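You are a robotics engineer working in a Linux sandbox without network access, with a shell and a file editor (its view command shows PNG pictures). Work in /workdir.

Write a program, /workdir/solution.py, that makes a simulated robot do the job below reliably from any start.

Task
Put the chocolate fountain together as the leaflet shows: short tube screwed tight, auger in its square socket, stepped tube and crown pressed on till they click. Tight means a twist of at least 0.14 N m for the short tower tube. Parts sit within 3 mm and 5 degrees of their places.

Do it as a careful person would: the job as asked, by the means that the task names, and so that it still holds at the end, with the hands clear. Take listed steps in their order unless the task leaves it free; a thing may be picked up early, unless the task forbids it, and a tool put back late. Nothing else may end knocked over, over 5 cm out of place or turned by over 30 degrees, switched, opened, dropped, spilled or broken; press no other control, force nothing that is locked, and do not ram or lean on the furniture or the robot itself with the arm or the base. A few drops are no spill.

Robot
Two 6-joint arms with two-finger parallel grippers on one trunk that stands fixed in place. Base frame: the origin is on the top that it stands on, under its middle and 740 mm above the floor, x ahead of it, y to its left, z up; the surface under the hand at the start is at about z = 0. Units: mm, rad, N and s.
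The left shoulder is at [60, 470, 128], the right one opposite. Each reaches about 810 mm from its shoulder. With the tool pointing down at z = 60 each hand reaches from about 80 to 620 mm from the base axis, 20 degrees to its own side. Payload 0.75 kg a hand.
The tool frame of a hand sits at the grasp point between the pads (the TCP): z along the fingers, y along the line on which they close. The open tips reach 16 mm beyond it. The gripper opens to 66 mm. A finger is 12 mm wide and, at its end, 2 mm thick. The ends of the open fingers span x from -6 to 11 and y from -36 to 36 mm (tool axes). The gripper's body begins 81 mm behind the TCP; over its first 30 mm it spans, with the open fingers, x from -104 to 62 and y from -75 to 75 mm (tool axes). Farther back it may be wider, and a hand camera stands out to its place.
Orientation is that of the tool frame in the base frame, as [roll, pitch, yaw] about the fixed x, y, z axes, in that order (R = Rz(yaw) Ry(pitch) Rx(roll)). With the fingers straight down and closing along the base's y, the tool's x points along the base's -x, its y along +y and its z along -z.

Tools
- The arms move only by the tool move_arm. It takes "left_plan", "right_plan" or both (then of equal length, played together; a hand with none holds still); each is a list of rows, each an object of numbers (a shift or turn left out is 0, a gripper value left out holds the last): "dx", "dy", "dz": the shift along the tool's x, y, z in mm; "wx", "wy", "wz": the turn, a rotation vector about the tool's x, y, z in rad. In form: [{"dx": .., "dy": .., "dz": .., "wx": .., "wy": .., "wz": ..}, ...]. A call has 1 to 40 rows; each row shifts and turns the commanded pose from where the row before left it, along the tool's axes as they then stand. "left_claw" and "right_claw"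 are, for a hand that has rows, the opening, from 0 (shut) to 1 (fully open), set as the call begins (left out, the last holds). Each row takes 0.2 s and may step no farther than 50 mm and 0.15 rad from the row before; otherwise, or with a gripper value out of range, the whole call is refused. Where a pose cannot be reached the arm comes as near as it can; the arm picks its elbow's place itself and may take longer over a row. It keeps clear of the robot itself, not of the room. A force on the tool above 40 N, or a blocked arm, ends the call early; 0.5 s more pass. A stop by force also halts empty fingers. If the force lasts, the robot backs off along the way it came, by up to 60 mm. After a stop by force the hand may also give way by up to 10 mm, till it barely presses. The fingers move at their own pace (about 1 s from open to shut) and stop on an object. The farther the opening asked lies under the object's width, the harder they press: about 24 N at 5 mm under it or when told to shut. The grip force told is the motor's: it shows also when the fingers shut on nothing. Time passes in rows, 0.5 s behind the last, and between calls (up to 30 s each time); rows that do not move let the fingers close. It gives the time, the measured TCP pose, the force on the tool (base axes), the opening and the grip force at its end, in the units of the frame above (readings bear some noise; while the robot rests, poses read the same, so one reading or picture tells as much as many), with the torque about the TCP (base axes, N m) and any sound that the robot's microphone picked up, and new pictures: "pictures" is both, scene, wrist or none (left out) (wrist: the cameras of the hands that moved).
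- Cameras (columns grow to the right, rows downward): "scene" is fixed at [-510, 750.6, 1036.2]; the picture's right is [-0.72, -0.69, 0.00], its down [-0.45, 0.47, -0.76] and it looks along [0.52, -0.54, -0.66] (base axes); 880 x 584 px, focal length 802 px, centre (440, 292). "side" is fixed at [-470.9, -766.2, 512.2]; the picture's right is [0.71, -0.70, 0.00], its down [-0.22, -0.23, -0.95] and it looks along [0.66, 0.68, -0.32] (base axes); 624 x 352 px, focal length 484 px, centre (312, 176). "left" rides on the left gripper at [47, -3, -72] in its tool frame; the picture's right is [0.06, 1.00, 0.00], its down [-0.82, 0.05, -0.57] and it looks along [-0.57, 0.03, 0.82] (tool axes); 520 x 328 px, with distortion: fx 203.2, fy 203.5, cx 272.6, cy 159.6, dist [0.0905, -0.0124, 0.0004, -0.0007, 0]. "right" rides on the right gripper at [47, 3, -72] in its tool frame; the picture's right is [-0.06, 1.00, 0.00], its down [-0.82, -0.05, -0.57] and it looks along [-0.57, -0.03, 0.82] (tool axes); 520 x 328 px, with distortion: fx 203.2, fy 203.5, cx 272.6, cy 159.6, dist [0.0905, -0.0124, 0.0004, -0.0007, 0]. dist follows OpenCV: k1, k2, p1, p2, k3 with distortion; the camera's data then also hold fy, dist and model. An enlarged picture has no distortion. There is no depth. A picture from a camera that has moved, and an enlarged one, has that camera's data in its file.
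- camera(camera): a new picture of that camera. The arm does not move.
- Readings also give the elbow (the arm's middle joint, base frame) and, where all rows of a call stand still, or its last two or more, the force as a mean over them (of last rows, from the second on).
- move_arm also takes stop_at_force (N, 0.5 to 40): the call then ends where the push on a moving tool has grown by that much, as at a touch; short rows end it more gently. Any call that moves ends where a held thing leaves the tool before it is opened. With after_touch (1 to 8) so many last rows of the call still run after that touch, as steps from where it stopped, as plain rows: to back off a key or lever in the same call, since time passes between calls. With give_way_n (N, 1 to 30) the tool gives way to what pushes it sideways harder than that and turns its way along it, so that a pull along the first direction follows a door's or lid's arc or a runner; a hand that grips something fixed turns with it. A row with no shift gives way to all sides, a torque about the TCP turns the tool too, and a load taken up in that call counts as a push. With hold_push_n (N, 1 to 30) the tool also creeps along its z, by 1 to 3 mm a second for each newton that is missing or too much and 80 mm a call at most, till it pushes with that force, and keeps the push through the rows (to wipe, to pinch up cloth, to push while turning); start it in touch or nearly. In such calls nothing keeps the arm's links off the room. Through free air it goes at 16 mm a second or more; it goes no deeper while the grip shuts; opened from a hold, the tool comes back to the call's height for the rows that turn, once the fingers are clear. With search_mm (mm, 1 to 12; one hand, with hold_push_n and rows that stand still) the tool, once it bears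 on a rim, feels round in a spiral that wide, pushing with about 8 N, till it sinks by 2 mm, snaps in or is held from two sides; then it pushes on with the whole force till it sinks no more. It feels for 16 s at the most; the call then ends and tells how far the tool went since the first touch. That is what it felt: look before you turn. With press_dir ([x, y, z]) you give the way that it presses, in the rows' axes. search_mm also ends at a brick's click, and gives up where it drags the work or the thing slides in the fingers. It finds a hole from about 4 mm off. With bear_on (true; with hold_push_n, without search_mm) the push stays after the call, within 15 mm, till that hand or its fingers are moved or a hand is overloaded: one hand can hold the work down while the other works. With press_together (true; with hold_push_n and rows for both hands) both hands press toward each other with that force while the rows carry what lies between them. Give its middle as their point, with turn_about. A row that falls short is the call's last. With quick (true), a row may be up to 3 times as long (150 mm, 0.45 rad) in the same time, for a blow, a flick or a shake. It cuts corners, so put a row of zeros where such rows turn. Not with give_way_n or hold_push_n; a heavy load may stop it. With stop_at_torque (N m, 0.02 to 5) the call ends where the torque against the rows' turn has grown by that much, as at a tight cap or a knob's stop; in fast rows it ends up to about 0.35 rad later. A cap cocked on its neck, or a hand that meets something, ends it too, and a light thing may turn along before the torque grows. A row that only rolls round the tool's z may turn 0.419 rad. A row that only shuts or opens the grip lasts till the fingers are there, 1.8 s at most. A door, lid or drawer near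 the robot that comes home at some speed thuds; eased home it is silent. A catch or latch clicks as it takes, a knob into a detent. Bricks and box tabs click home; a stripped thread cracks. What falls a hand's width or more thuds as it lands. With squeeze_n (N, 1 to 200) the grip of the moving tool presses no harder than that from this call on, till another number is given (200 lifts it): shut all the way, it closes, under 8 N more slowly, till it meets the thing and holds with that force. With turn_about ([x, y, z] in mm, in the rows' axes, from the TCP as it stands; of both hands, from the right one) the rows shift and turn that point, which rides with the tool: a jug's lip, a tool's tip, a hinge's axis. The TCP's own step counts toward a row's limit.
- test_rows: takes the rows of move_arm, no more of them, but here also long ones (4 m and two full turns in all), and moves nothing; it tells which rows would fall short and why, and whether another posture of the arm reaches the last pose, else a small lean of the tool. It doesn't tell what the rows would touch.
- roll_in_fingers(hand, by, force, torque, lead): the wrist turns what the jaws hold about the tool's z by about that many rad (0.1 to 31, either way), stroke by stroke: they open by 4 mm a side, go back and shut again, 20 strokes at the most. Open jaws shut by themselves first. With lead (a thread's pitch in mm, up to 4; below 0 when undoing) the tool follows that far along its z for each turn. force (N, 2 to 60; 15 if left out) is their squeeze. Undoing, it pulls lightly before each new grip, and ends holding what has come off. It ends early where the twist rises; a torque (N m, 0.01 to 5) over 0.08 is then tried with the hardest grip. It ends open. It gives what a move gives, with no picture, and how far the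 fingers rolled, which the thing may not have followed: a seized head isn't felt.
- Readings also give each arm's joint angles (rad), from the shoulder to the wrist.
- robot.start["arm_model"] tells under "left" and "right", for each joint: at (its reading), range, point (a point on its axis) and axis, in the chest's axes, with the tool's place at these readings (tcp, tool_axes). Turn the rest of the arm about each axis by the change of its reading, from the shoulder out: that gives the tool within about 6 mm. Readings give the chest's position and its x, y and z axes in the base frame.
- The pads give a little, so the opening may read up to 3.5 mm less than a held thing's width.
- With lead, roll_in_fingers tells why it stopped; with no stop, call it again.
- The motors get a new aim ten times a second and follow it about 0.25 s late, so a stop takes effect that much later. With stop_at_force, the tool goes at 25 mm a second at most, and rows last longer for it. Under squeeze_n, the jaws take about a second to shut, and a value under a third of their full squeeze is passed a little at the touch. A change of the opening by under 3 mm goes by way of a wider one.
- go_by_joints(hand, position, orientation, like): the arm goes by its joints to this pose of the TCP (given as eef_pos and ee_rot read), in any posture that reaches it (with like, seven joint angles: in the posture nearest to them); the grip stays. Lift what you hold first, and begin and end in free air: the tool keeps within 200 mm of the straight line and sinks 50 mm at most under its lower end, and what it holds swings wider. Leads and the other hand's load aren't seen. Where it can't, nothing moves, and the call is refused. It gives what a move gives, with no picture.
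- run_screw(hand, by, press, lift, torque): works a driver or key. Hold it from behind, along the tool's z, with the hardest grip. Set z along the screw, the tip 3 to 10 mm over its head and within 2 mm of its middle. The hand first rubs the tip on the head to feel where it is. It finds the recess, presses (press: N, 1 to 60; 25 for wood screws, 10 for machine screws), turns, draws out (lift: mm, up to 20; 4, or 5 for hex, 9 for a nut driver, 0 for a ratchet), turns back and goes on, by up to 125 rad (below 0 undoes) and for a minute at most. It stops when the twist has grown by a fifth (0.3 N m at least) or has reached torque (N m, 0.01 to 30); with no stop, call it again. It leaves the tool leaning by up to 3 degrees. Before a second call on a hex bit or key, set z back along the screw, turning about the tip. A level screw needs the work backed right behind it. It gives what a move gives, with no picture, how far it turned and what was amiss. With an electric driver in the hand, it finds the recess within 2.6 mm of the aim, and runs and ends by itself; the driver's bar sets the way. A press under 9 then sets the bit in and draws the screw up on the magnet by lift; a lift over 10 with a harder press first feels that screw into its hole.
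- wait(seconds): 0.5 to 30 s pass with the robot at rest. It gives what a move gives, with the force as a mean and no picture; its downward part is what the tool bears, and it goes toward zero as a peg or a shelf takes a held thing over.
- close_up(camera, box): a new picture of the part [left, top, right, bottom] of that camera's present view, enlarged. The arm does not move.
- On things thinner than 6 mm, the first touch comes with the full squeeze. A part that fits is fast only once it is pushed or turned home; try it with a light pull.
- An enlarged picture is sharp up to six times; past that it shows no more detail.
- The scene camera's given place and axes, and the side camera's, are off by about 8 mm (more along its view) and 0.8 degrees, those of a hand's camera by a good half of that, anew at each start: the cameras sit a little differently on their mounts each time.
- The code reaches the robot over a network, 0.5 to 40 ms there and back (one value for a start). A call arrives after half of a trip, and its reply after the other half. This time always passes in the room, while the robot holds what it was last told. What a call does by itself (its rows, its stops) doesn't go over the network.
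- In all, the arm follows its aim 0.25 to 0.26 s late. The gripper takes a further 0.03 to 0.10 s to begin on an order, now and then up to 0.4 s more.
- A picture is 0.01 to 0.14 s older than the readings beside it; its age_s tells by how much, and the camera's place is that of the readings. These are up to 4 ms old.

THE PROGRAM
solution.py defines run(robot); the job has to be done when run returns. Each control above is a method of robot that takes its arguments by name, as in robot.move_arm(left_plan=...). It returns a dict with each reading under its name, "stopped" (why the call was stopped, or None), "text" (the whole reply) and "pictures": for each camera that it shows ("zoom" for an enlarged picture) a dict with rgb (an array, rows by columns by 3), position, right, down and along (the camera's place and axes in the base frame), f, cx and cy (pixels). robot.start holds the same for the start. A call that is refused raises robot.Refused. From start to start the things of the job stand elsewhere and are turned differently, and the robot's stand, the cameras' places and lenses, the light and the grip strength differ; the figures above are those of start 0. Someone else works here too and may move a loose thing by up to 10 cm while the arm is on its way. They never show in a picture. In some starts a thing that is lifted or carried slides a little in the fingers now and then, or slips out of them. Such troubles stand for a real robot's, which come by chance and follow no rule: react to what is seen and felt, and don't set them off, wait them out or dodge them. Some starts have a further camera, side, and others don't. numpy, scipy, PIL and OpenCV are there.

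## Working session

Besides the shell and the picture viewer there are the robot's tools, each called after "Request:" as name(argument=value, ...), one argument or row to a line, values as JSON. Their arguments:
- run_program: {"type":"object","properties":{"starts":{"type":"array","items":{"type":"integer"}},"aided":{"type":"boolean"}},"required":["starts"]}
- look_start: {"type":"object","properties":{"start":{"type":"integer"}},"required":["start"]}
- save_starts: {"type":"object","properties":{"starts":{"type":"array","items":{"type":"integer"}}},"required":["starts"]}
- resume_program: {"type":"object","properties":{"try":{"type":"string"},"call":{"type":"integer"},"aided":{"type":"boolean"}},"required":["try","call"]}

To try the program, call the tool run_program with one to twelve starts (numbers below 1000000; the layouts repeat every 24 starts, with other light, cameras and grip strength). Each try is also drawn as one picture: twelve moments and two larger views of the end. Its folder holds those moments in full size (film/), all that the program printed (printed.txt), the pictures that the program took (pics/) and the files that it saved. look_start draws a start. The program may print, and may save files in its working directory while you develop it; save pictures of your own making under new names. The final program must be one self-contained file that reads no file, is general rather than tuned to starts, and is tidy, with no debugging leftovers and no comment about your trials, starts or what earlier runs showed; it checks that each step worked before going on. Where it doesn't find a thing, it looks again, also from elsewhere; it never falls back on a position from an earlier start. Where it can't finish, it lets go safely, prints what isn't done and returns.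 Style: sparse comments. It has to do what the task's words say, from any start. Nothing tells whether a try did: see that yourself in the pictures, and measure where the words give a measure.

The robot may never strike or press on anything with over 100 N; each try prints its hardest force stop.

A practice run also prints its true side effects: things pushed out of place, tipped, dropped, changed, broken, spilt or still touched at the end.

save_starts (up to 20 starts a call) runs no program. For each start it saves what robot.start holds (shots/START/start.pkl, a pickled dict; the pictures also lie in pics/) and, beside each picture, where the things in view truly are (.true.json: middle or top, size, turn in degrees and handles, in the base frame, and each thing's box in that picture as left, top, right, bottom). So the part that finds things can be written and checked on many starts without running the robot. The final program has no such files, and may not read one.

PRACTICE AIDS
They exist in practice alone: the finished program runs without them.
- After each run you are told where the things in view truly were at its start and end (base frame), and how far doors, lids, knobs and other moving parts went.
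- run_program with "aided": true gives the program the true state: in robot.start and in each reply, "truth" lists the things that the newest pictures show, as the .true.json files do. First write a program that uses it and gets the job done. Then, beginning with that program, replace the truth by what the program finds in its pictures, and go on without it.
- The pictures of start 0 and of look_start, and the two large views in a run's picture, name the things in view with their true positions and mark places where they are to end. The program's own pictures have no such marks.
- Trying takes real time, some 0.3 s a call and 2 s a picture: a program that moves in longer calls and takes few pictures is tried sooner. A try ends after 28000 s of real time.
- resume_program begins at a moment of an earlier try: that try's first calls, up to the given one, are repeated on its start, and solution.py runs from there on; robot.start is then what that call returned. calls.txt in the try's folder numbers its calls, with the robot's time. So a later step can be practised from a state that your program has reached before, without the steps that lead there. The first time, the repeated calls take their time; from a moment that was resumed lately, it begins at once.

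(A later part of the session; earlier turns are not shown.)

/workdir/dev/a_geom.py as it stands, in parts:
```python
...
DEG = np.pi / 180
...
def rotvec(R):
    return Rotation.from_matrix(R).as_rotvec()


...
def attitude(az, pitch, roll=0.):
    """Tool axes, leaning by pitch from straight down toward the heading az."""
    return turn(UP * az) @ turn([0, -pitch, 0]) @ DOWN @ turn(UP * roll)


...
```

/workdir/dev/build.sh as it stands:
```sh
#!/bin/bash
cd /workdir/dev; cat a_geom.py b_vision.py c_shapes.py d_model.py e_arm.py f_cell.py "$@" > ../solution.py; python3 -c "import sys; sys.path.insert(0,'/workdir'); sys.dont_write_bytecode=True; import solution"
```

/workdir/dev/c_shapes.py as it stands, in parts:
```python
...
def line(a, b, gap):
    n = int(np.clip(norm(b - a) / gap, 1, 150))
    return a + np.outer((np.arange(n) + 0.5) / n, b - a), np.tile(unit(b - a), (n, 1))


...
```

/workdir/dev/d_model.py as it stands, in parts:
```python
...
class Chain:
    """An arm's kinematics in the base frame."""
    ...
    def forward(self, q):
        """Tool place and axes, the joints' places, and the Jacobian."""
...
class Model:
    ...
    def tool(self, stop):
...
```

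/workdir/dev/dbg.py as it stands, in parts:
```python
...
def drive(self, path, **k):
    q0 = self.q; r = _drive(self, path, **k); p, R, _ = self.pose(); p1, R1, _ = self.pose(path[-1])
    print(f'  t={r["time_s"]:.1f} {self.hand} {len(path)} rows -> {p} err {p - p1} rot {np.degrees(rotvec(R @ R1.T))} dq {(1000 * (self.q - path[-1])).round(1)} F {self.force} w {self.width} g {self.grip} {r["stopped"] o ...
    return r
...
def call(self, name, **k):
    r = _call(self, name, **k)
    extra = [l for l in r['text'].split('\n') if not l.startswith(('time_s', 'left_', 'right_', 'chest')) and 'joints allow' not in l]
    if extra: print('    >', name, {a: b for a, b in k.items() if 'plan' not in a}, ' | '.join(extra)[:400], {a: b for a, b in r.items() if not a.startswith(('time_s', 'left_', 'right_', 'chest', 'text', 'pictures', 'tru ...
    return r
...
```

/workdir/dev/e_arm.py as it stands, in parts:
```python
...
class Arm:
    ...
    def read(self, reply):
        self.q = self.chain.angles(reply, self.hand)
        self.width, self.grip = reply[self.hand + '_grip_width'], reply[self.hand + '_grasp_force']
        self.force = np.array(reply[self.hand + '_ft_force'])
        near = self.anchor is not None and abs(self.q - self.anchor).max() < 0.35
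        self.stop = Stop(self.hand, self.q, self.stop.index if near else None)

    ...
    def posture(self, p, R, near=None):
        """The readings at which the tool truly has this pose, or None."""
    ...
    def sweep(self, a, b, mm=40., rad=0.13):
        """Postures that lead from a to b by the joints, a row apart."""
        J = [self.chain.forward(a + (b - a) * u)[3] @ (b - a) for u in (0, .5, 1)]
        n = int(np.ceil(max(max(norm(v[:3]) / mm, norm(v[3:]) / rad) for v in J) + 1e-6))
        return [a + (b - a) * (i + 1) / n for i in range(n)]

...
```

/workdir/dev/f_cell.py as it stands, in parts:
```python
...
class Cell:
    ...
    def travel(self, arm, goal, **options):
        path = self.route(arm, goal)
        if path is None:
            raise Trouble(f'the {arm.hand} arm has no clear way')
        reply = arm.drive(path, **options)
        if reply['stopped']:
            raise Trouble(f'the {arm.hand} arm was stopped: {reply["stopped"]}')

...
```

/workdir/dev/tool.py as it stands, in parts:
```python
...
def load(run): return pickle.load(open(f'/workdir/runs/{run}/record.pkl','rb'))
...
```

View /workdir/runs/006_start0/film.png

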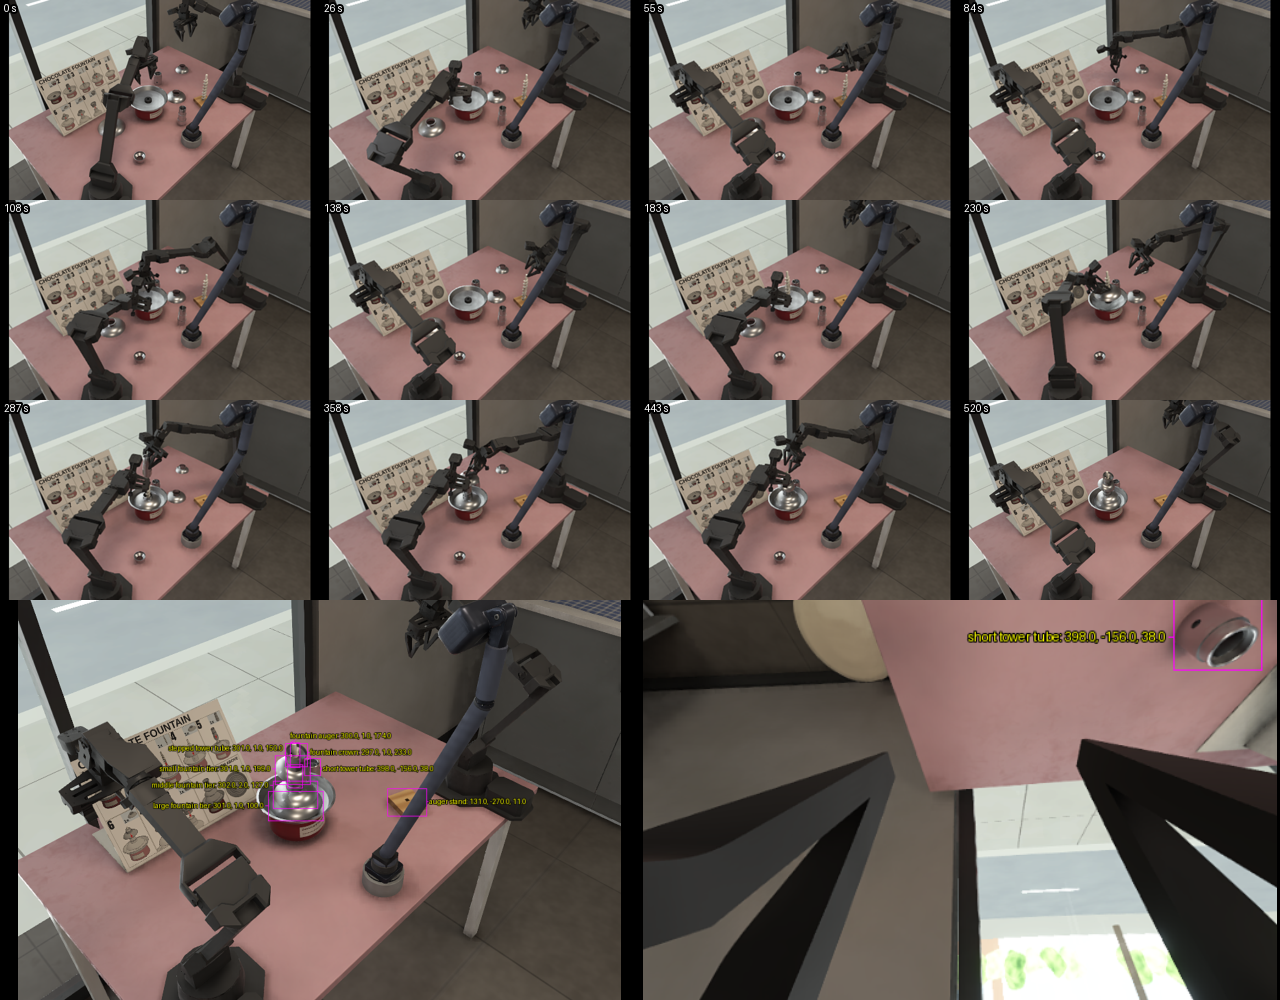

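```bash
cd /workdir/dev; cat > x5.py <<'E'

def run(robot):
    cell = Cell(robot); L, R = cell.arms['left'], cell.arms['right']; LOG = []
    L.drive(L.sweep(L.q, L.q + [0, -.25, 0, 0, 0, 0])); cell.travel(L, L.posture(L.chain.shoulder + [230, 0, 230], attitude(0, 0.3)))
    a = R; cell.travel(a, a.posture(np.array([300, 0, 300.]), attitude(63 * DEG, 35 * DEG)))
    cmd = [a.q + a.lag + a.SAG]
    def go(ds, tag, hold=1):
        rows = []
        for d in ds:
            p0, R0 = a.chain.forward(cmd[0])[:2]; cmd[0] = cmd[0] + np.array(d) / 1000; p, R1 = a.chain.forward(cmd[0])[:2]
            rows.append(dict(zip(('dx', 'dy', 'dz', 'wx', 'wy', 'wz'), np.r_[R0.T @ (p - p0), rotvec(R0.T @ R1)].tolist())))
        r = a.call(rows + [{'dx': 0.}] * hold); LOG.append((tag, cmd[0].copy(), a.q.copy(), {k: v for k, v in r.items() if k.startswith('right') or k == 'time_s'}))
    go([np.zeros(6)], 'start')
    for j in range(6):
        e = np.eye(6)[j]
        for d in [2] * 8 + [-2] * 14 + [2] * 6: go([d * e], f'j{j}')
    for d in [20] + [1] * 6 + [-1] * 24 + [5] * 5 + [-5] * 5 + [15, -15, 15, -15, 30, -30, 30, -30]: go([d * np.array([1, 1, 1, 1, 1, 1.])], 'all')
    for d in [30, -30, 30, -30]:
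        go([d / 10 * np.ones(6)] * 10, 'slow')
        r = cell.call('wait', seconds=5); LOG.append(('wait', cmd[0].copy(), a.q.copy(), {}))
    for d in [5, -5, 2, -2]:
        go([d * np.ones(6)] + [s * k * np.ones(6) for s, k in ((1, 14), (-1, 26), (1, 22), (-1, 18), (1, 14), (-1, 10), (1, 6), (-1, 2))], 'dither')
    pickle.dump(LOG, open('servo.pkl', 'wb'))
E
./build.sh dbg.py x5.py
```

```text
(no output)
```

Request:
run_program(
  starts=[0,5],
  aided=true,
)

```text
start 0: the program ran to its end; ended at 253 s after 233 calls; force stops 0; side effects: none; picture: runs/007_start0/film.png
truly, at the start (base frame, mm): fountain auger middle [132.0, -268.0, 101.0], turned -108.0 degrees; large fountain tier middle [355.0, 213.0, 21.0], turned 3.0 degrees; middle fountain tier middle [275.0, -200.0, 19.0], turned -163.0 degrees; small fountain tier middle [431.0, -436.0, 17.0], turned 7.0 degrees; short tower tube middle [445.0, -221.0, 38.0], turned 94.0 degrees; stepped tower tube middle [112.0, -58.0, 56.0], turned -27.0 degrees; fountain crown middle [95.0, 254.0, 16.0], turned 42.0 degrees; fountain base middle [300.0, 0.0, 52.0], turned -90.0 degrees; fountain leaflet middle [562.0, 207.0, 133.0], turned -92.0 degrees; auger stand middle [132.0, -268.0, 11.0], turned -108.0 degrees
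truly, at the end (base frame, mm): fountain auger middle [132.0, -268.0, 101.0], turned -108.0 degrees; large fountain tier middle [355.0, 213.0, 21.0], turned 3.0 degrees; middle fountain tier middle [275.0, -200.0, 19.0], turned -163.0 degrees; small fountain tier middle [431.0, -436.0, 17.0], turned 7.0 degrees; short tower tube middle [445.0, -221.0, 38.0], turned 94.0 degrees; stepped tower tube middle [112.0, -58.0, 56.0], turned -27.0 degrees; fountain crown middle [95.0, 254.0, 16.0], turned 42.0 degrees; fountain base middle [300.0, 0.0, 52.0], turned -90.0 degrees; fountain leaflet middle [562.0, 207.0, 133.0], turned -92.0 degrees; auger stand middle [132.0, -268.0, 11.0], turned -108.0 degrees
  t=1.7 left 4 rows -> [265.25  66.48 362.89] err [-1.   -0.27 -1.98] rot [ 0.36  0.17 -0.13] dq [ 2.3 -0.3  7.3 -0.3 -0.1  0. ] F [ 0.9 -4.1 -1.3] w 66.0 g 0.1 
  t=5.3 left 14 rows -> [288.89 473.33 359.16] err [-0.92  3.2   0.96] rot [-0.85 -0.5  -0.16] dq [-36.8  -6.7   2.6  26.4  -4.  -29.3] F [ 5.5 -2.   7.4] w 66.0 g 0.1 
  t=8.0 right 10 rows -> [298.29   0.99 295.47] err [-1.71  0.99 -4.53] rot [-0.65  0.05 -0.11] dq [ 7.   4.8  4.6 -9.5  1.1  8.7] F [-4.  -7.5 -3.8] w 66.0 g 0.1

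start 5: the program ran to its end; ended at 253 s after 233 calls; force stops 0; side effects: none; picture: runs/007_start5/film.png
truly, at the start (base frame, mm): fountain auger middle [98.0, -260.0, 101.0], turned -99.0 degrees; large fountain tier middle [310.0, 267.0, 21.0], turned -84.0 degrees; middle fountain tier middle [453.0, -196.0, 19.0], turned 83.0 degrees; small fountain tier middle [243.0, -438.0, 17.0], turned -90.0 degrees; short tower tube middle [213.0, -167.0, 38.0], turned -87.0 degrees; stepped tower tube middle [171.0, 156.0, 56.0], turned 53.0 degrees; fountain crown middle [133.0, 288.0, 16.0], turned 94.0 degrees; fountain base middle [300.0, 0.0, 52.0], turned -90.0 degrees; fountain leaflet middle [580.0, 295.0, 133.0], turned -92.0 degrees; auger stand middle [98.0, -260.0, 11.0], turned -99.0 degrees
truly, at the end (base frame, mm): fountain auger middle [98.0, -260.0, 101.0], turned -99.0 degrees; large fountain tier middle [310.0, 267.0, 21.0], turned -84.0 degrees; middle fountain tier middle [453.0, -196.0, 19.0], turned 83.0 degrees; small fountain tier middle [243.0, -438.0, 17.0], turned -90.0 degrees; short tower tube middle [213.0, -167.0, 38.0], turned -87.0 degrees; stepped tower tube middle [171.0, 156.0, 56.0], turned 53.0 degrees; fountain crown middle [133.0, 288.0, 16.0], turned 94.0 degrees; fountain base middle [300.0, 0.0, 52.0], turned -90.0 degrees; auger stand middle [98.0, -260.0, 11.0], turned -99.0 degrees; fountain leaflet middle [580.0, 295.0, 133.0], turned -92.0 degrees
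  t=1.7 left 4 rows -> [321.46 103.27 361.35] err [ 0.65  0.6  -2.41] rot [ 0.04  0.29 -0.04] dq [-4.  -6.  18.8  5.  -9.3 -2. ] F [ 10.1 -11.8  11.7] w 65.9 g 0.1 
  t=5.1 left 13 rows -> [288.28 473.71 360.12] err [-1.72  3.71  2.02] rot [-0.47 -0.5   0.21] dq [-30.2  -7.7  -0.7  16.1  -0.1 -20.4] F [ 5.5 -1.5  7. ] w 65.9 g 0.1 
  t=7.8 right 10 rows -> [297.89   0.97 296.04] err [-2.11  0.97 -3.96] rot [-0.49  0.03  0.11] dq [ 6.4  2.5  6.9 -5.8 -1.5  4.2] F [ -6.2 -10.3  -5.1] w 65.9 g 0.0
```

```bash
cd /workdir; cat > /tmp/t.py <<'E'
import pickle, numpy as np, cv2
def plot(series,w=330,h=230,title=''):
    im=np.full((h,w,3),255,np.uint8); allv=np.concatenate([s for s,_ in series]); lo,hi=allv.min()-1,allv.max()+1; n=len(series[0][0])
    for v in range(int(np.ceil(lo/5))*5,int(hi)+1,5):
        y=int(h-(v-lo)/(hi-lo)*h); cv2.line(im,(0,y),(w,y),(225,225,225),1); cv2.putText(im,str(v),(0,y),0,.3,(0,0,0),1)
    for s,c in series:
        pts=np.stack([20+np.arange(n)*(w-25)/(n-1),h-(s-lo)/(hi-lo)*h],1).astype(np.int32); cv2.polylines(im,[pts],False,c,1,cv2.LINE_AA)
        for p in pts: cv2.circle(im,tuple(map(int,p)),2,c,-1)
    cv2.putText(im,title,(w-90,12),0,.4,(0,0,0),1); return im
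rows=[]
for run in ('007_start0','007_start5'):
    L=pickle.load(open(f'runs/{run}/servo.pkl','rb')); tags=np.array([l[0] for l in L]); C=np.array([l[1] for l in L]); Q=np.array([l[2] for l in L]); Q=(Q-Q[0])*1000; C=(C-C[0])*1000
    ims=[plot([(C[tags==f'j{j}',j],(0,0,255)),(Q[tags==f'j{j}',j],(255,0,0))],title=f'q{j+1}') for j in range(6)]
    rows+= [np.hstack(ims[:3]),np.hstack(ims[3:])]
cv2.imwrite('/tmp/m.png',np.vstack(rows))
L=pickle.load(open(f'runs/007_start0/servo.pkl','rb')); tags=np.array([l[0] for l in L]); C=np.array([l[1] for l in L]); Q=np.array([l[2] for l in L]); Q=(Q-Q[0])*1000; C=(C-C[0])*1000
k=np.isin(tags,['all','slow','wait','dither']); ims=[plot([(C[k,j],(0,0,255)),(Q[k,j],(255,0,0))],700,330,title=f'q{j+1}') for j in range(6)]
cv2.imwrite('/tmp/m2.png',np.vstack([np.hstack(ims[i:i+2]) for i in (0,2,4)]))
E
python3 /tmp/t.py
```

```text
(no output)
```

View /tmp/m.png

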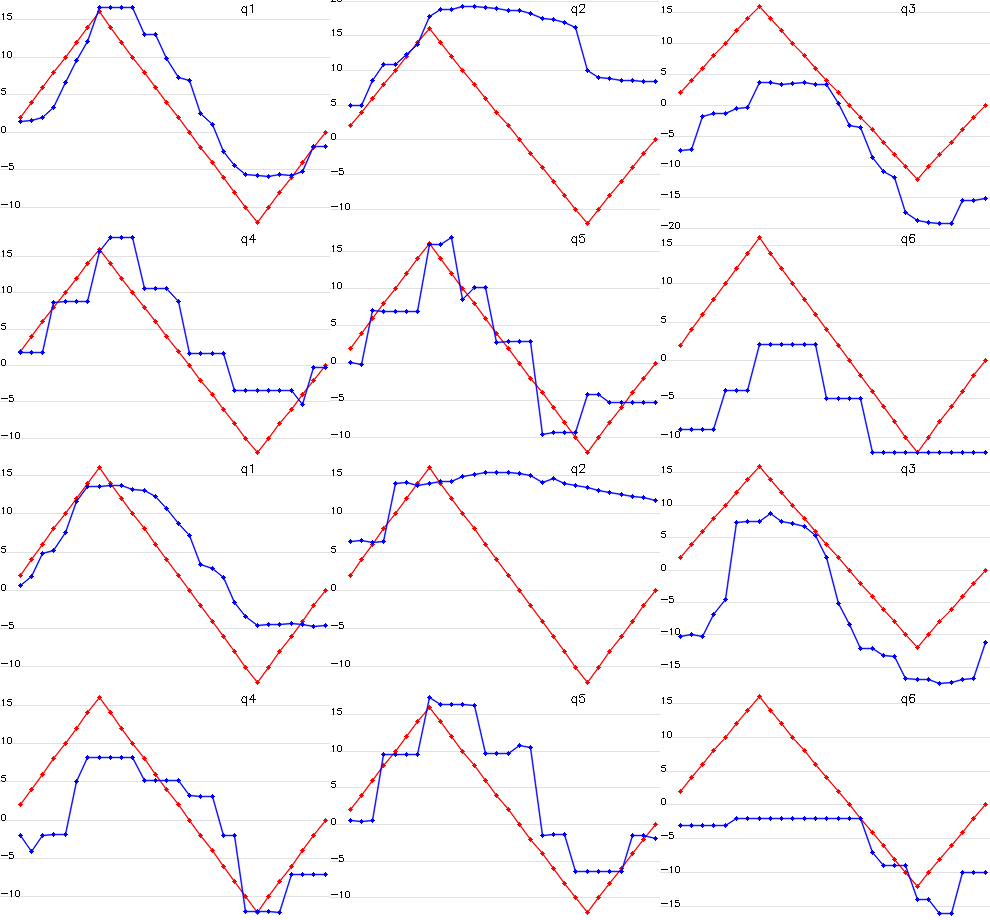

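View /tmp/m2.png

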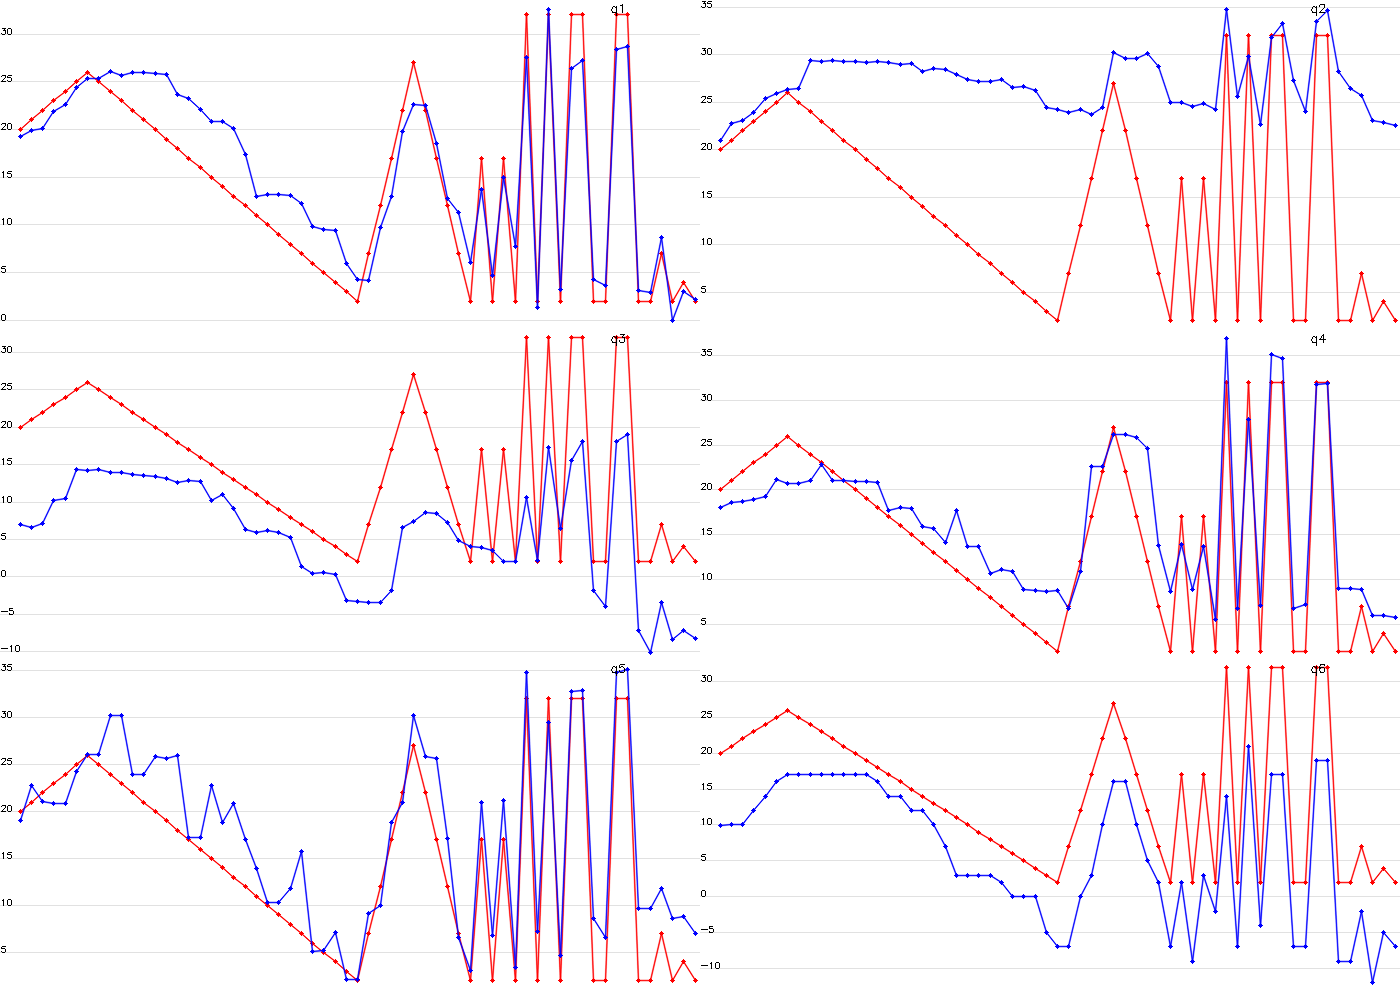

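```bash
cd /workdir; cat > /tmp/t.py <<'E'
exec(open('/workdir/dev/tool.py').read())
st=pickle.load(open('runs/004_start0/log.pkl','rb'))['start']; ch=Chain(st,'right')
L=pickle.load(open(f'runs/007_start0/servo.pkl','rb'))
f=lambda v,w=6,d=1:''.join(f'{a:{w}.{d}f}' for a in v)
for i,(tag,c,q,r) in enumerate(L):
    if not r or tag not in sys.argv[1:]: continue
    p,R,_,J=ch.forward(q); T=J.T@np.r_[np.array(r['right_ft_force'])/1000,r['right_wrist_torque']]; pc,Rc=ch.forward(c)[:2]
    print(f'{i:3d}',tag,f((c-L[0][1])*1000,4,0),'|',f((q-L[0][2])*1000),'|',f(T,6,2),'|',f(np.array(r['right_eef_pos'])-pc))
E
python3 /tmp/t.py start j1 j3 j4 j5
```

```text
  0 start    0   0   0   0   0   0 |    0.0   0.0   0.0   0.0   0.0   0.0 |  -0.41  0.42  1.85  0.00  1.48  0.14 |    2.1  -4.1  -3.0
 29 j1    0   2   0   0   0   0 |   -2.3   5.0  -5.2   8.9   1.9  -9.0 |   0.05  0.22  1.69  0.04  1.41  0.08 |    2.1  -3.2  -2.6
 30 j1    0   4   0   0   0   0 |   -2.3   5.0  -5.3   8.9  -0.3  -9.0 |   0.18 -0.73  0.27  0.08  0.64  0.06 |    2.2  -3.1  -1.2
 31 j1    0   6   0   0   0   0 |   -1.8   8.5  -7.0   2.1   3.2 -10.0 |   0.01  0.77  2.85  0.01  1.93 -0.08 |    2.8  -3.9  -1.8
 32 j1    0   8   0   0   0   0 |   -1.8  10.9  -6.9   2.1   3.1 -10.0 |  -0.02  0.63  2.14 -0.01  1.61 -0.05 |    2.9  -3.7  -2.0
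 33 j1    0  10   0   0   0   0 |   -2.3  10.9  -7.0   1.9   0.0  -9.0 |  -0.15 -0.94  0.09 -0.08  0.57 -0.05 |    3.3  -3.7  -0.5
 34 j1    0  12   0   0   0   0 |   -2.0  12.2  -6.7   2.0  -1.8  -9.0 |   0.17 -1.08  0.24  0.03  0.72 -0.08 |    3.2  -3.5  -0.2
 35 j1    0  14   0   0   0   0 |   -2.0  13.7  -6.9   2.0  -3.8  -9.0 |  -0.65 -0.78  0.31 -0.23  0.70 -0.03 |    3.3  -3.3   0.5
 36 j1    0  16   0   0   0   0 |   -1.7  17.8  -4.7   2.1  -3.7 -10.0 |  -0.04  0.89  2.58 -0.17  1.68 -0.15 |    3.1  -3.2  -1.5
 37 j1    0  14   0   0   0   0 |   -1.9  18.8  -4.9   4.0   0.2  -9.0 |  -0.14  0.79  2.44 -0.14  1.59 -0.04 |    2.9  -3.2  -3.5
 38 j1    0  12   0   0   0   0 |   -2.0  18.7  -5.2   4.0   3.0  -9.0 |   0.02  1.08  2.68 -0.09  1.65 -0.08 |    2.9  -3.2  -4.7
 39 j1    0  10   0   0   0   0 |   -1.1  19.2  -6.6  -0.4  -1.8  -9.0 |  -0.28 -0.21 -0.85 -0.08 -0.48 -0.05 |    3.9  -2.3  -4.9
 40 j1    0   8   0   0   0   0 |   -0.6  19.2  -6.6  -1.2  -1.8  -9.0 |  -0.71  0.53  0.34 -0.26 -0.02 -0.12 |    3.9  -1.9  -6.0
 41 j1    0   6   0   0   0   0 |   -0.5  19.0  -6.9  -1.2   2.1  -9.0 |  -0.38  1.05  1.24 -0.13  0.50 -0.06 |    3.7  -2.1  -7.3
 42 j1    0   4   0   0   0   0 |   -0.5  18.9  -6.6  -0.2   0.3  -9.0 |  -0.10 -0.10 -1.73 -0.17 -1.32 -0.11 |    3.8  -1.6  -8.2
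 43 j1    0   2   0   0   0   0 |   -0.4  18.7  -6.8  -0.1   0.3  -9.0 |   0.00  1.73  1.03 -0.12  0.03 -0.12 |    3.8  -1.3  -9.1
 44 j1    0   0   0   0   0   0 |   -0.3  18.6  -7.0  -0.1   3.1  -9.0 |  -0.09  1.23  0.35 -0.13 -0.32 -0.11 |    3.8  -1.3 -10.3
 45 j1    0  -2   0   0   0   0 |   -0.2  18.2  -7.2  -0.1   2.2  -9.0 |  -0.46  0.97 -1.03 -0.23 -1.14 -0.05 |    3.8  -0.9 -10.9
 46 j1    0  -4   0   0   0   0 |   -0.2  17.5  -7.2  -0.1   2.0  -9.0 |  -0.30  1.13 -1.40 -0.14 -1.53 -0.06 |    4.0  -0.6 -11.6
 47 j1    0  -6   0   0   0   0 |   -0.2  17.3  -7.4  -0.1   2.0  -9.0 |  -0.68  1.13 -0.93 -0.31 -1.22 -0.08 |    4.1  -0.3 -12.4
 48 j1    0  -8   0   0   0   0 |   -0.2  17.0  -7.7  -0.1   4.8  -9.0 |  -0.36  2.03  0.85 -0.19 -0.25 -0.07 |    4.1  -0.3 -13.4
 49 j1    0 -10   0   0   0   0 |   -0.2  16.3  -8.1  -0.1   9.8  -9.0 |  -0.56  2.84  1.99 -0.19  0.36 -0.03 |    4.0  -0.7 -14.7
 50 j1    0 -12   0   0   0   0 |    0.1  10.0  -8.7  -1.0   4.8  -9.0 |  -0.33  0.75 -1.50 -0.11 -1.49 -0.05 |    3.9  -0.6 -11.4
 51 j1    0 -10   0   0   0   0 |    0.5   9.0  -8.1  -1.5   1.9  -9.0 |  -0.64 -0.21 -2.76 -0.20 -2.09 -0.04 |    4.1  -0.7 -10.0
 52 j1    0  -8   0   0   0   0 |    0.5   8.8  -8.1  -1.5   0.0  -9.0 |  -0.16 -0.66 -2.86 -0.07 -1.97 -0.07 |    4.0  -0.8  -8.5
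 53 j1    0  -6   0   0   0   0 |    0.6   8.5  -7.7  -1.5  -0.3  -9.0 |   0.20  0.29 -1.34  0.04 -1.11 -0.08 |    3.8  -1.1  -7.3
 54 j1    0  -4   0   0   0   0 |    0.7   8.5  -7.2   1.5   0.1  -9.0 |   0.00  0.39  0.35 -0.10  0.02 -0.10 |    3.0  -1.4  -6.6
 55 j1    0  -2   0   0   0   0 |    0.8   8.3  -7.2   1.6   0.1  -9.0 |   0.05 -0.12 -0.69 -0.08 -0.47 -0.07 |    2.7  -1.7  -5.4
 56 j1    0   0   0   0   0   0 |    0.8   8.4  -7.3   1.6  -0.0  -9.0 |  -0.39  0.15  0.10 -0.09 -0.05 -0.01 |    2.6  -1.9  -4.4
 85 j3    0   0   0   2   0   0 |    1.3   8.7 -14.1   1.8  -2.0  -9.0 |  -0.30 -1.48 -2.62 -0.15 -1.55 -0.01 |    3.1  -0.8  -1.6
 86 j3    0   0   0   4   0   0 |    1.4   8.8 -13.8   1.8  -1.8  -9.0 |  -0.12 -0.84 -1.98 -0.10 -1.29 -0.04 |    3.3  -1.1  -1.8
 87 j3    0   0   0   6   0   0 |    1.4   9.0 -13.7   1.8  -1.7  -9.0 |  -0.46 -1.55 -2.73 -0.16 -1.56 -0.06 |    3.7  -1.3  -2.0
 88 j3    0   0   0   8   0   0 |    1.2   8.7 -14.3   8.7  -0.1  -9.0 |   0.33 -0.58 -0.87 -0.02 -0.54 -0.09 |    2.9  -1.0  -1.7
 89 j3    0   0   0  10   0   0 |    1.3   8.8 -14.1   8.8   0.0  -9.0 |   0.35 -1.27 -2.43  0.01 -1.50 -0.08 |    3.1  -1.2  -1.9
 90 j3    0   0   0  12   0   0 |    1.3   8.4 -12.8   8.8  -0.4  -9.0 |  -0.43 -1.49 -2.24 -0.20 -1.24 -0.09 |    3.4  -1.3  -2.0
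 91 j3    0   0   0  14   0   0 |    1.3   8.4 -12.7   8.8  -0.3  -9.0 |  -0.38 -1.25 -1.94 -0.20 -1.08 -0.10 |    3.8  -1.6  -2.1
 92 j3    0   0   0  16   0   0 |    1.1   8.7 -12.0  15.7   0.1  -9.0 |   0.20  0.15  0.10 -0.09 -0.05 -0.11 |    3.0  -1.5  -2.7
 93 j3    0   0   0  14   0   0 |    1.0   8.8 -11.9  17.7   0.2  -9.0 |  -0.21 -0.36 -0.16 -0.13 -0.05 -0.03 |    2.4  -1.2  -2.8
 94 j3    0   0   0  12   0   0 |    1.0   8.8 -11.5  17.7  -3.5  -9.0 |  -0.60 -0.99 -2.60 -0.18 -1.64 -0.01 |    2.2  -0.6  -2.6
 95 j3    0   0   0  10   0   0 |    1.0   8.3 -10.2  17.6  -3.8  -9.0 |   0.14 -0.91 -1.85  0.09 -1.07  0.04 |    1.9  -0.6  -2.7
 96 j3    0   0   0   8   0   0 |    1.0   8.3 -10.2  10.7  -3.9  -9.0 |   0.34 -1.38 -2.71  0.22 -1.59  0.07 |    2.7  -0.9  -2.7
 97 j3    0   0   0   6   0   0 |    1.0   8.4 -10.1  10.7  -3.9  -9.0 |  -0.37 -1.31 -2.68 -0.01 -1.59  0.09 |    2.4  -0.8  -2.8
 98 j3    0   0   0   4   0   0 |    1.0   8.5  -9.9  10.7  -3.7  -9.0 |  -0.35 -1.29 -2.40 -0.03 -1.37  0.07 |    2.0  -0.7  -3.0
 99 j3    0   0   0   2   0   0 |    1.5   8.6  -9.8   8.8  -3.7  -9.0 |  -0.05 -0.60 -1.24  0.04 -0.80  0.07 |    1.7  -0.5  -3.1
100 j3    0   0   0   0   0   0 |    1.1   8.8  -9.9   1.7  -1.9  -9.0 |  -0.01  0.09 -0.32  0.11 -0.39  0.06 |    2.7  -1.2  -3.4
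101 j3    0   0   0  -2   0   0 |    1.1   8.3  -8.8   1.7  -2.3  -9.0 |   0.16 -0.26 -0.76  0.11 -0.60  0.08 |    2.4  -1.0  -3.4
102 j3    0   0   0  -4   0   0 |    1.1   8.4  -8.7   1.7  -2.3  -9.0 |   0.10  0.01 -0.47  0.11 -0.47  0.11 |    2.0  -0.9  -3.5
103 j3    0   0   0  -6   0   0 |    1.1   8.3  -8.6   1.7  -2.2  -9.0 |  -0.27 -0.55 -1.44 -0.06 -0.97  0.11 |    1.7  -0.8  -3.5
104 j3    0   0   0  -8   0   0 |    0.9   8.4  -8.8  -3.4  -2.4  -9.0 |  -0.14 -0.10 -0.84  0.01 -0.73  0.05 |    2.4  -0.9  -3.4
105 j3    0   0   0 -10   0   0 |    0.9   8.4  -8.7  -3.4  -2.3  -9.0 |  -0.17 -0.87 -1.50  0.00 -0.93  0.03 |    2.1  -0.9  -3.5
106 j3    0   0   0 -12   0   0 |    0.9   8.5  -8.6  -3.4  -2.3  -9.0 |   0.07 -0.15 -0.66  0.10 -0.53  0.07 |    1.7  -0.7  -3.6
107 j3    0   0   0 -10   0   0 |    0.9   8.4  -8.5  -3.4  -2.1  -9.0 |   0.04 -0.76 -1.22  0.12 -0.75  0.10 |    2.0  -1.0  -3.6
108 j3    0   0   0  -8   0   0 |    0.9   8.5  -8.4  -3.4  -2.1  -9.0 |   0.11 -0.93 -1.08  0.08 -0.56  0.06 |    2.3  -1.1  -3.7
109 j3    0   0   0  -6   0   0 |    0.9   8.5  -8.4  -3.4  -2.1  -9.0 |   0.34 -0.32 -0.63  0.20 -0.43  0.05 |    2.6  -1.3  -3.7
110 j3    0   0   0  -4   0   0 |    1.0   8.6  -8.2  -5.3   0.0  -9.0 |  -0.09  0.62  1.07  0.06  0.52  0.04 |    3.0  -2.0  -4.1
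111 j3    0   0   0  -2   0   0 |    1.1   8.5  -8.2  -0.3   0.1  -9.0 |  -0.06 -0.51 -0.83 -0.08 -0.43 -0.05 |    2.5  -1.7  -4.1
112 j3    0   0   0   0   0   0 |    1.1   8.5  -8.2  -0.3   0.1  -9.0 |   0.03  0.56  0.33  0.07 -0.04  0.03 |    2.8  -1.9  -4.1
113 j4    0   0   0   0   2   0 |    1.1   8.5  -8.2  -0.3   0.1  -9.0 |  -0.10  0.18  0.13  0.02 -0.04  0.00 |    2.9  -1.6  -3.8
114 j4    0   0   0   0   4   0 |    1.1   8.6  -7.4  -0.3  -0.2  -9.0 |  -0.30 -1.22 -3.10 -0.08 -1.92 -0.02 |    3.1  -1.2  -3.9
115 j4    0   0   0   0   6   0 |    1.0   8.4  -7.2  -0.4   7.1  -9.0 |  -0.02  0.84  1.59 -0.05  0.84 -0.02 |    2.7  -2.2  -4.5
116 j4    0   0   0   0   8   0 |    1.0   8.4  -7.4  -0.3   6.9  -9.0 |   0.29  0.10  1.23  0.07  0.88 -0.01 |    2.9  -1.8  -4.1
117 j4    0   0   0   0  10   0 |    1.0   8.4  -7.4  -0.3   6.9  -9.0 |   0.01  0.18  1.02 -0.07  0.68 -0.06 |    3.0  -1.5  -3.9
118 j4    0   0   0   0  12   0 |    1.0   8.4  -7.4  -0.3   6.9  -9.0 |   0.10 -0.66 -1.21 -0.04 -0.63 -0.04 |    3.2  -1.2  -3.7
119 j4    0   0   0   0  14   0 |    1.0   8.5  -7.3  -0.3   7.0  -9.0 |   0.52 -0.54 -1.06  0.09 -0.58 -0.06 |    3.3  -0.9  -3.6
120 j4    0   0   0   0  16   0 |    1.0   8.5  -7.4  -0.4  15.9  -9.0 |   0.04  0.75  1.42 -0.02  0.78 -0.02 |    2.9  -1.9  -4.3
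121 j4    0   0   0   0  14   0 |    1.0   8.5  -7.4  -0.4  15.9  -9.0 |  -0.26  0.92  1.51 -0.16  0.76 -0.05 |    2.7  -2.2  -4.6
122 j4    0   0   0   0  12   0 |    1.2   8.4  -7.4  -0.3  16.9  -9.0 |   0.25  1.22  2.47  0.05  1.43  0.00 |    2.4  -2.6  -4.8
123 j4    0   0   0   0  10   0 |    1.3   8.5  -7.7   1.7   8.6  -9.0 |  -0.19  0.07 -0.32 -0.06 -0.36 -0.01 |    2.5  -1.3  -4.0
124 j4    0   0   0   0   8   0 |    1.3   8.6  -8.0   1.7  10.1  -9.0 |   0.15  0.87  2.16  0.14  1.38  0.07 |    2.2  -2.0  -4.4
125 j4    0   0   0   0   6   0 |    1.3   8.5  -8.1   1.7  10.1  -9.0 |   0.01  1.00  1.97  0.08  1.16  0.01 |    2.0  -2.3  -4.6
126 j4    0   0   0   0   4   0 |    1.0   8.6  -8.5  -0.3   2.8  -9.0 |   0.04 -0.61 -1.45  0.06 -0.94  0.01 |    3.0  -1.6  -3.8
127 j4    0   0   0   0   2   0 |    1.0   8.6  -8.4  -0.3   2.8  -9.0 |  -0.43 -0.73 -1.24 -0.09 -0.73  0.03 |    2.8  -1.9  -4.1
128 j4    0   0   0   0   0   0 |    1.0   8.6  -8.3  -0.4   2.9  -9.0 |  -0.24  1.07  2.28 -0.04  1.31  0.03 |    2.7  -2.3  -4.4
129 j4    0   0   0   0  -2   0 |    1.0   8.5  -8.4  -0.4   2.9  -9.0 |  -0.24  1.42  2.51 -0.00  1.39  0.05 |    2.5  -2.6  -4.5
130 j4    0   0   0   0  -4   0 |    1.0   8.9  -7.7   1.6  -9.5  -9.0 |  -0.00 -1.54 -3.27 -0.10 -1.94 -0.07 |    3.1  -0.7  -3.8
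131 j4    0   0   0   0  -6   0 |    1.0   8.9  -7.5   1.7  -9.4  -9.0 |  -0.14  0.09  0.47 -0.11  0.26 -0.02 |    2.9  -1.1  -4.2
132 j4    0   0   0   0  -8   0 |    1.0   8.9  -7.5   1.7  -9.4  -9.0 |   0.38  0.46  0.95  0.06  0.48 -0.04 |    2.7  -1.3  -4.4
133 j4    0   0   0   0 -10   0 |    1.0   8.9  -7.5   1.7  -9.4  -9.0 |  -0.02  0.98  1.02 -0.04  0.34 -0.03 |    2.6  -1.6  -4.6
134 j4    0   0   0   0 -12   0 |    1.3   8.8  -7.4   1.8  -4.3  -9.0 |  -0.12  1.87  3.81 -0.09  2.26 -0.01 |    1.8  -2.6  -5.5
135 j4    0   0   0   0 -10   0 |    1.4   9.1  -8.2   1.8  -4.2  -9.0 |   0.47  0.51  1.00  0.08  0.65 -0.05 |    2.0  -2.2  -5.1
136 j4    0   0   0   0  -8   0 |    1.4   9.1  -8.3   1.8  -5.2  -9.0 |   0.00 -0.20 -0.24 -0.08  0.00 -0.03 |    2.2  -1.7  -4.7
137 j4    0   0   0   0  -6   0 |    1.2   9.1  -8.3   1.7  -5.3  -9.0 |  -0.04 -0.04  0.08 -0.07  0.21 -0.00 |    2.5  -1.5  -4.5
138 j4    0   0   0   0  -4   0 |    1.4   9.1  -8.3   1.8  -5.2  -9.0 |  -0.69 -0.17 -0.07 -0.23 -0.05  0.00 |    2.5  -1.2  -4.2
139 j4    0   0   0   0  -2   0 |    1.4   9.1  -8.3   1.8  -5.2  -9.0 |  -0.08 -0.30 -0.07  0.03  0.00  0.02 |    2.6  -0.9  -4.0
140 j4    0   0   0   0   0   0 |    1.4   9.1  -8.3   1.8  -5.2  -9.0 |   0.10  0.36  0.13  0.06 -0.10 -0.01 |    2.8  -0.6  -3.8
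141 j5    0   0   0   0   0   2 |    1.2   9.0  -7.0   1.7  -7.0  -9.0 |  -0.59 -1.34 -3.22 -0.14 -1.97  0.01 |    2.9  -0.6  -4.1
142 j5    0   0   0   0   0   4 |    1.4   9.1  -6.9   1.8  -7.0  -9.0 |   0.23 -1.40 -3.39  0.09 -2.10 -0.04 |    2.8  -0.6  -4.2
143 j5    0   0   0   0   0   6 |    1.3   9.2  -6.7   1.8  -6.8  -9.0 |   0.22 -0.95 -2.63  0.10 -1.67 -0.01 |    2.8  -0.7  -4.4
144 j5    0   0   0   0   0   8 |    1.4   8.7  -5.4   1.8  -7.2  -9.0 |  -0.37 -1.16 -2.87 -0.08 -1.74  0.02 |    2.7  -0.7  -4.5
145 j5    0   0   0   0   0  10 |    1.0   8.4  -5.5   1.6   1.9  -4.0 |   0.78 -0.10 -0.62  0.18 -0.38 -0.03 |    2.3  -2.3  -5.3
146 j5    0   0   0   0   0  12 |    0.8   8.3  -5.2   3.6  -1.8  -4.0 |   0.34 -0.00 -0.31  0.04 -0.14 -0.01 |    2.3  -1.8  -5.0
147 j5    0   0   0   0   0  14 |    0.8   8.3  -5.2   3.6  -1.8  -4.0 |   0.44 -0.47 -0.54  0.11 -0.14  0.01 |    2.3  -1.8  -5.0
148 j5    0   0   0   0   0  16 |    0.8   8.2  -5.2   3.6  -1.9   2.0 |  -0.10  0.29  0.01 -0.16 -0.12 -0.14 |    2.3  -1.8  -4.9
149 j5    0   0   0   0   0  14 |    0.8   8.2  -5.2   3.6  -1.9   2.0 |   0.26 -0.16 -0.31 -0.03 -0.20 -0.16 |    2.3  -1.8  -4.9
150 j5    0   0   0   0   0  12 |    0.8   8.3  -5.5   3.6  -0.1   2.0 |  -0.23  1.03  2.37 -0.04  1.42  0.03 |    2.2  -1.9  -5.0
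151 j5    0   0   0   0   0  10 |    0.7   8.8  -6.8   3.6   0.3   2.0 |   0.23  0.49  1.90  0.13  1.27  0.04 |    2.3  -1.9  -4.9
152 j5    0   0   0   0   0   8 |    0.7   8.7  -6.9   3.6   0.2   2.0 |  -0.58  1.35  2.43 -0.10  1.36  0.08 |    2.3  -1.9  -4.8
153 j5    0   0   0   0   0   6 |    0.8   8.8  -7.0   3.6   0.1   2.0 |  -0.13  0.00 -0.31 -0.02 -0.28  0.00 |    2.3  -1.8  -4.8
154 j5    0   0   0   0   0   4 |    1.2   8.6  -7.1   6.7   0.1  -5.0 |   0.14  0.52  0.55  0.08  0.17  0.12 |    1.5  -1.4  -4.6
155 j5    0   0   0   0   0   2 |    1.2   8.6  -7.1   6.7   0.1  -5.0 |   0.12 -0.10 -0.04  0.09 -0.06  0.14 |    1.5  -1.4  -4.6
156 j5    0   0   0   0   0   0 |    1.2   8.5  -7.2   6.7   0.1  -5.0 |   0.24  0.08  0.13  0.11 -0.02  0.10 |    1.5  -1.4  -4.5
157 j5    0   0   0   0   0  -2 |    1.3   8.5  -7.1   6.8   3.2  -5.0 |   0.33  1.71  3.10  0.13  1.76  0.10 |    1.2  -1.9  -4.9
158 j5    0   0   0   0   0  -4 |    0.9   8.5  -7.1   3.6   3.1 -12.0 |  -0.37  0.48  0.54  0.03  0.31  0.14 |    2.0  -2.2  -4.9
159 j5    0   0   0   0   0  -6 |    0.9   8.5  -7.1   3.6   3.1 -12.0 |  -0.24  0.73  1.13  0.07  0.70  0.14 |    2.0  -2.2  -4.9
160 j5    0   0   0   0   0  -8 |    0.8   8.5  -7.3   3.6   3.0 -12.0 |   0.16  0.65  0.95  0.21  0.57  0.14 |    2.1  -2.2  -4.8
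161 j5    0   0   0   0   0 -10 |    0.8   8.5  -7.4   3.6   2.9 -12.0 |  -0.10  0.40  0.84  0.14  0.59  0.15 |    2.1  -2.1  -4.7
162 j5    0   0   0   0   0 -12 |    0.8   8.8  -8.0   3.6   3.1 -12.0 |  -0.50  0.27  0.70 -0.01  0.50  0.16 |    2.1  -2.1  -4.7
163 j5    0   0   0   0   0 -10 |    0.9   8.7  -7.9   3.6   2.2 -12.0 |  -0.02  0.00  0.06  0.12  0.16  0.15 |    2.1  -2.0  -4.6
164 j5    0   0   0   0   0  -8 |    0.8   8.6  -8.0   3.6   2.1 -12.0 |  -0.08 -0.09 -0.12  0.11  0.04  0.12 |    2.2  -2.0  -4.5
165 j5    0   0   0   0   0  -6 |    0.8   8.6  -8.0   3.6   2.1 -12.0 |  -0.08 -0.05  0.18  0.13  0.28  0.18 |    2.2  -2.0  -4.5
166 j5    0   0   0   0   0  -4 |    0.8   8.7  -8.1   3.6   2.0 -12.0 |   0.22 -0.38 -0.06  0.17  0.21  0.14 |    2.2  -1.9  -4.5
167 j5    0   0   0   0   0  -2 |    0.9   8.7  -8.1   3.6   3.0 -12.0 |  -0.33  1.29  2.45 -0.03  1.37  0.04 |    2.1  -2.0  -4.6
168 j5    0   0   0   0   0   0 |    0.8   8.7  -8.3   3.6   2.9 -12.0 |  -0.11  0.88  2.10 -0.01  1.25 -0.00 |    2.2  -2.0  -4.5
```

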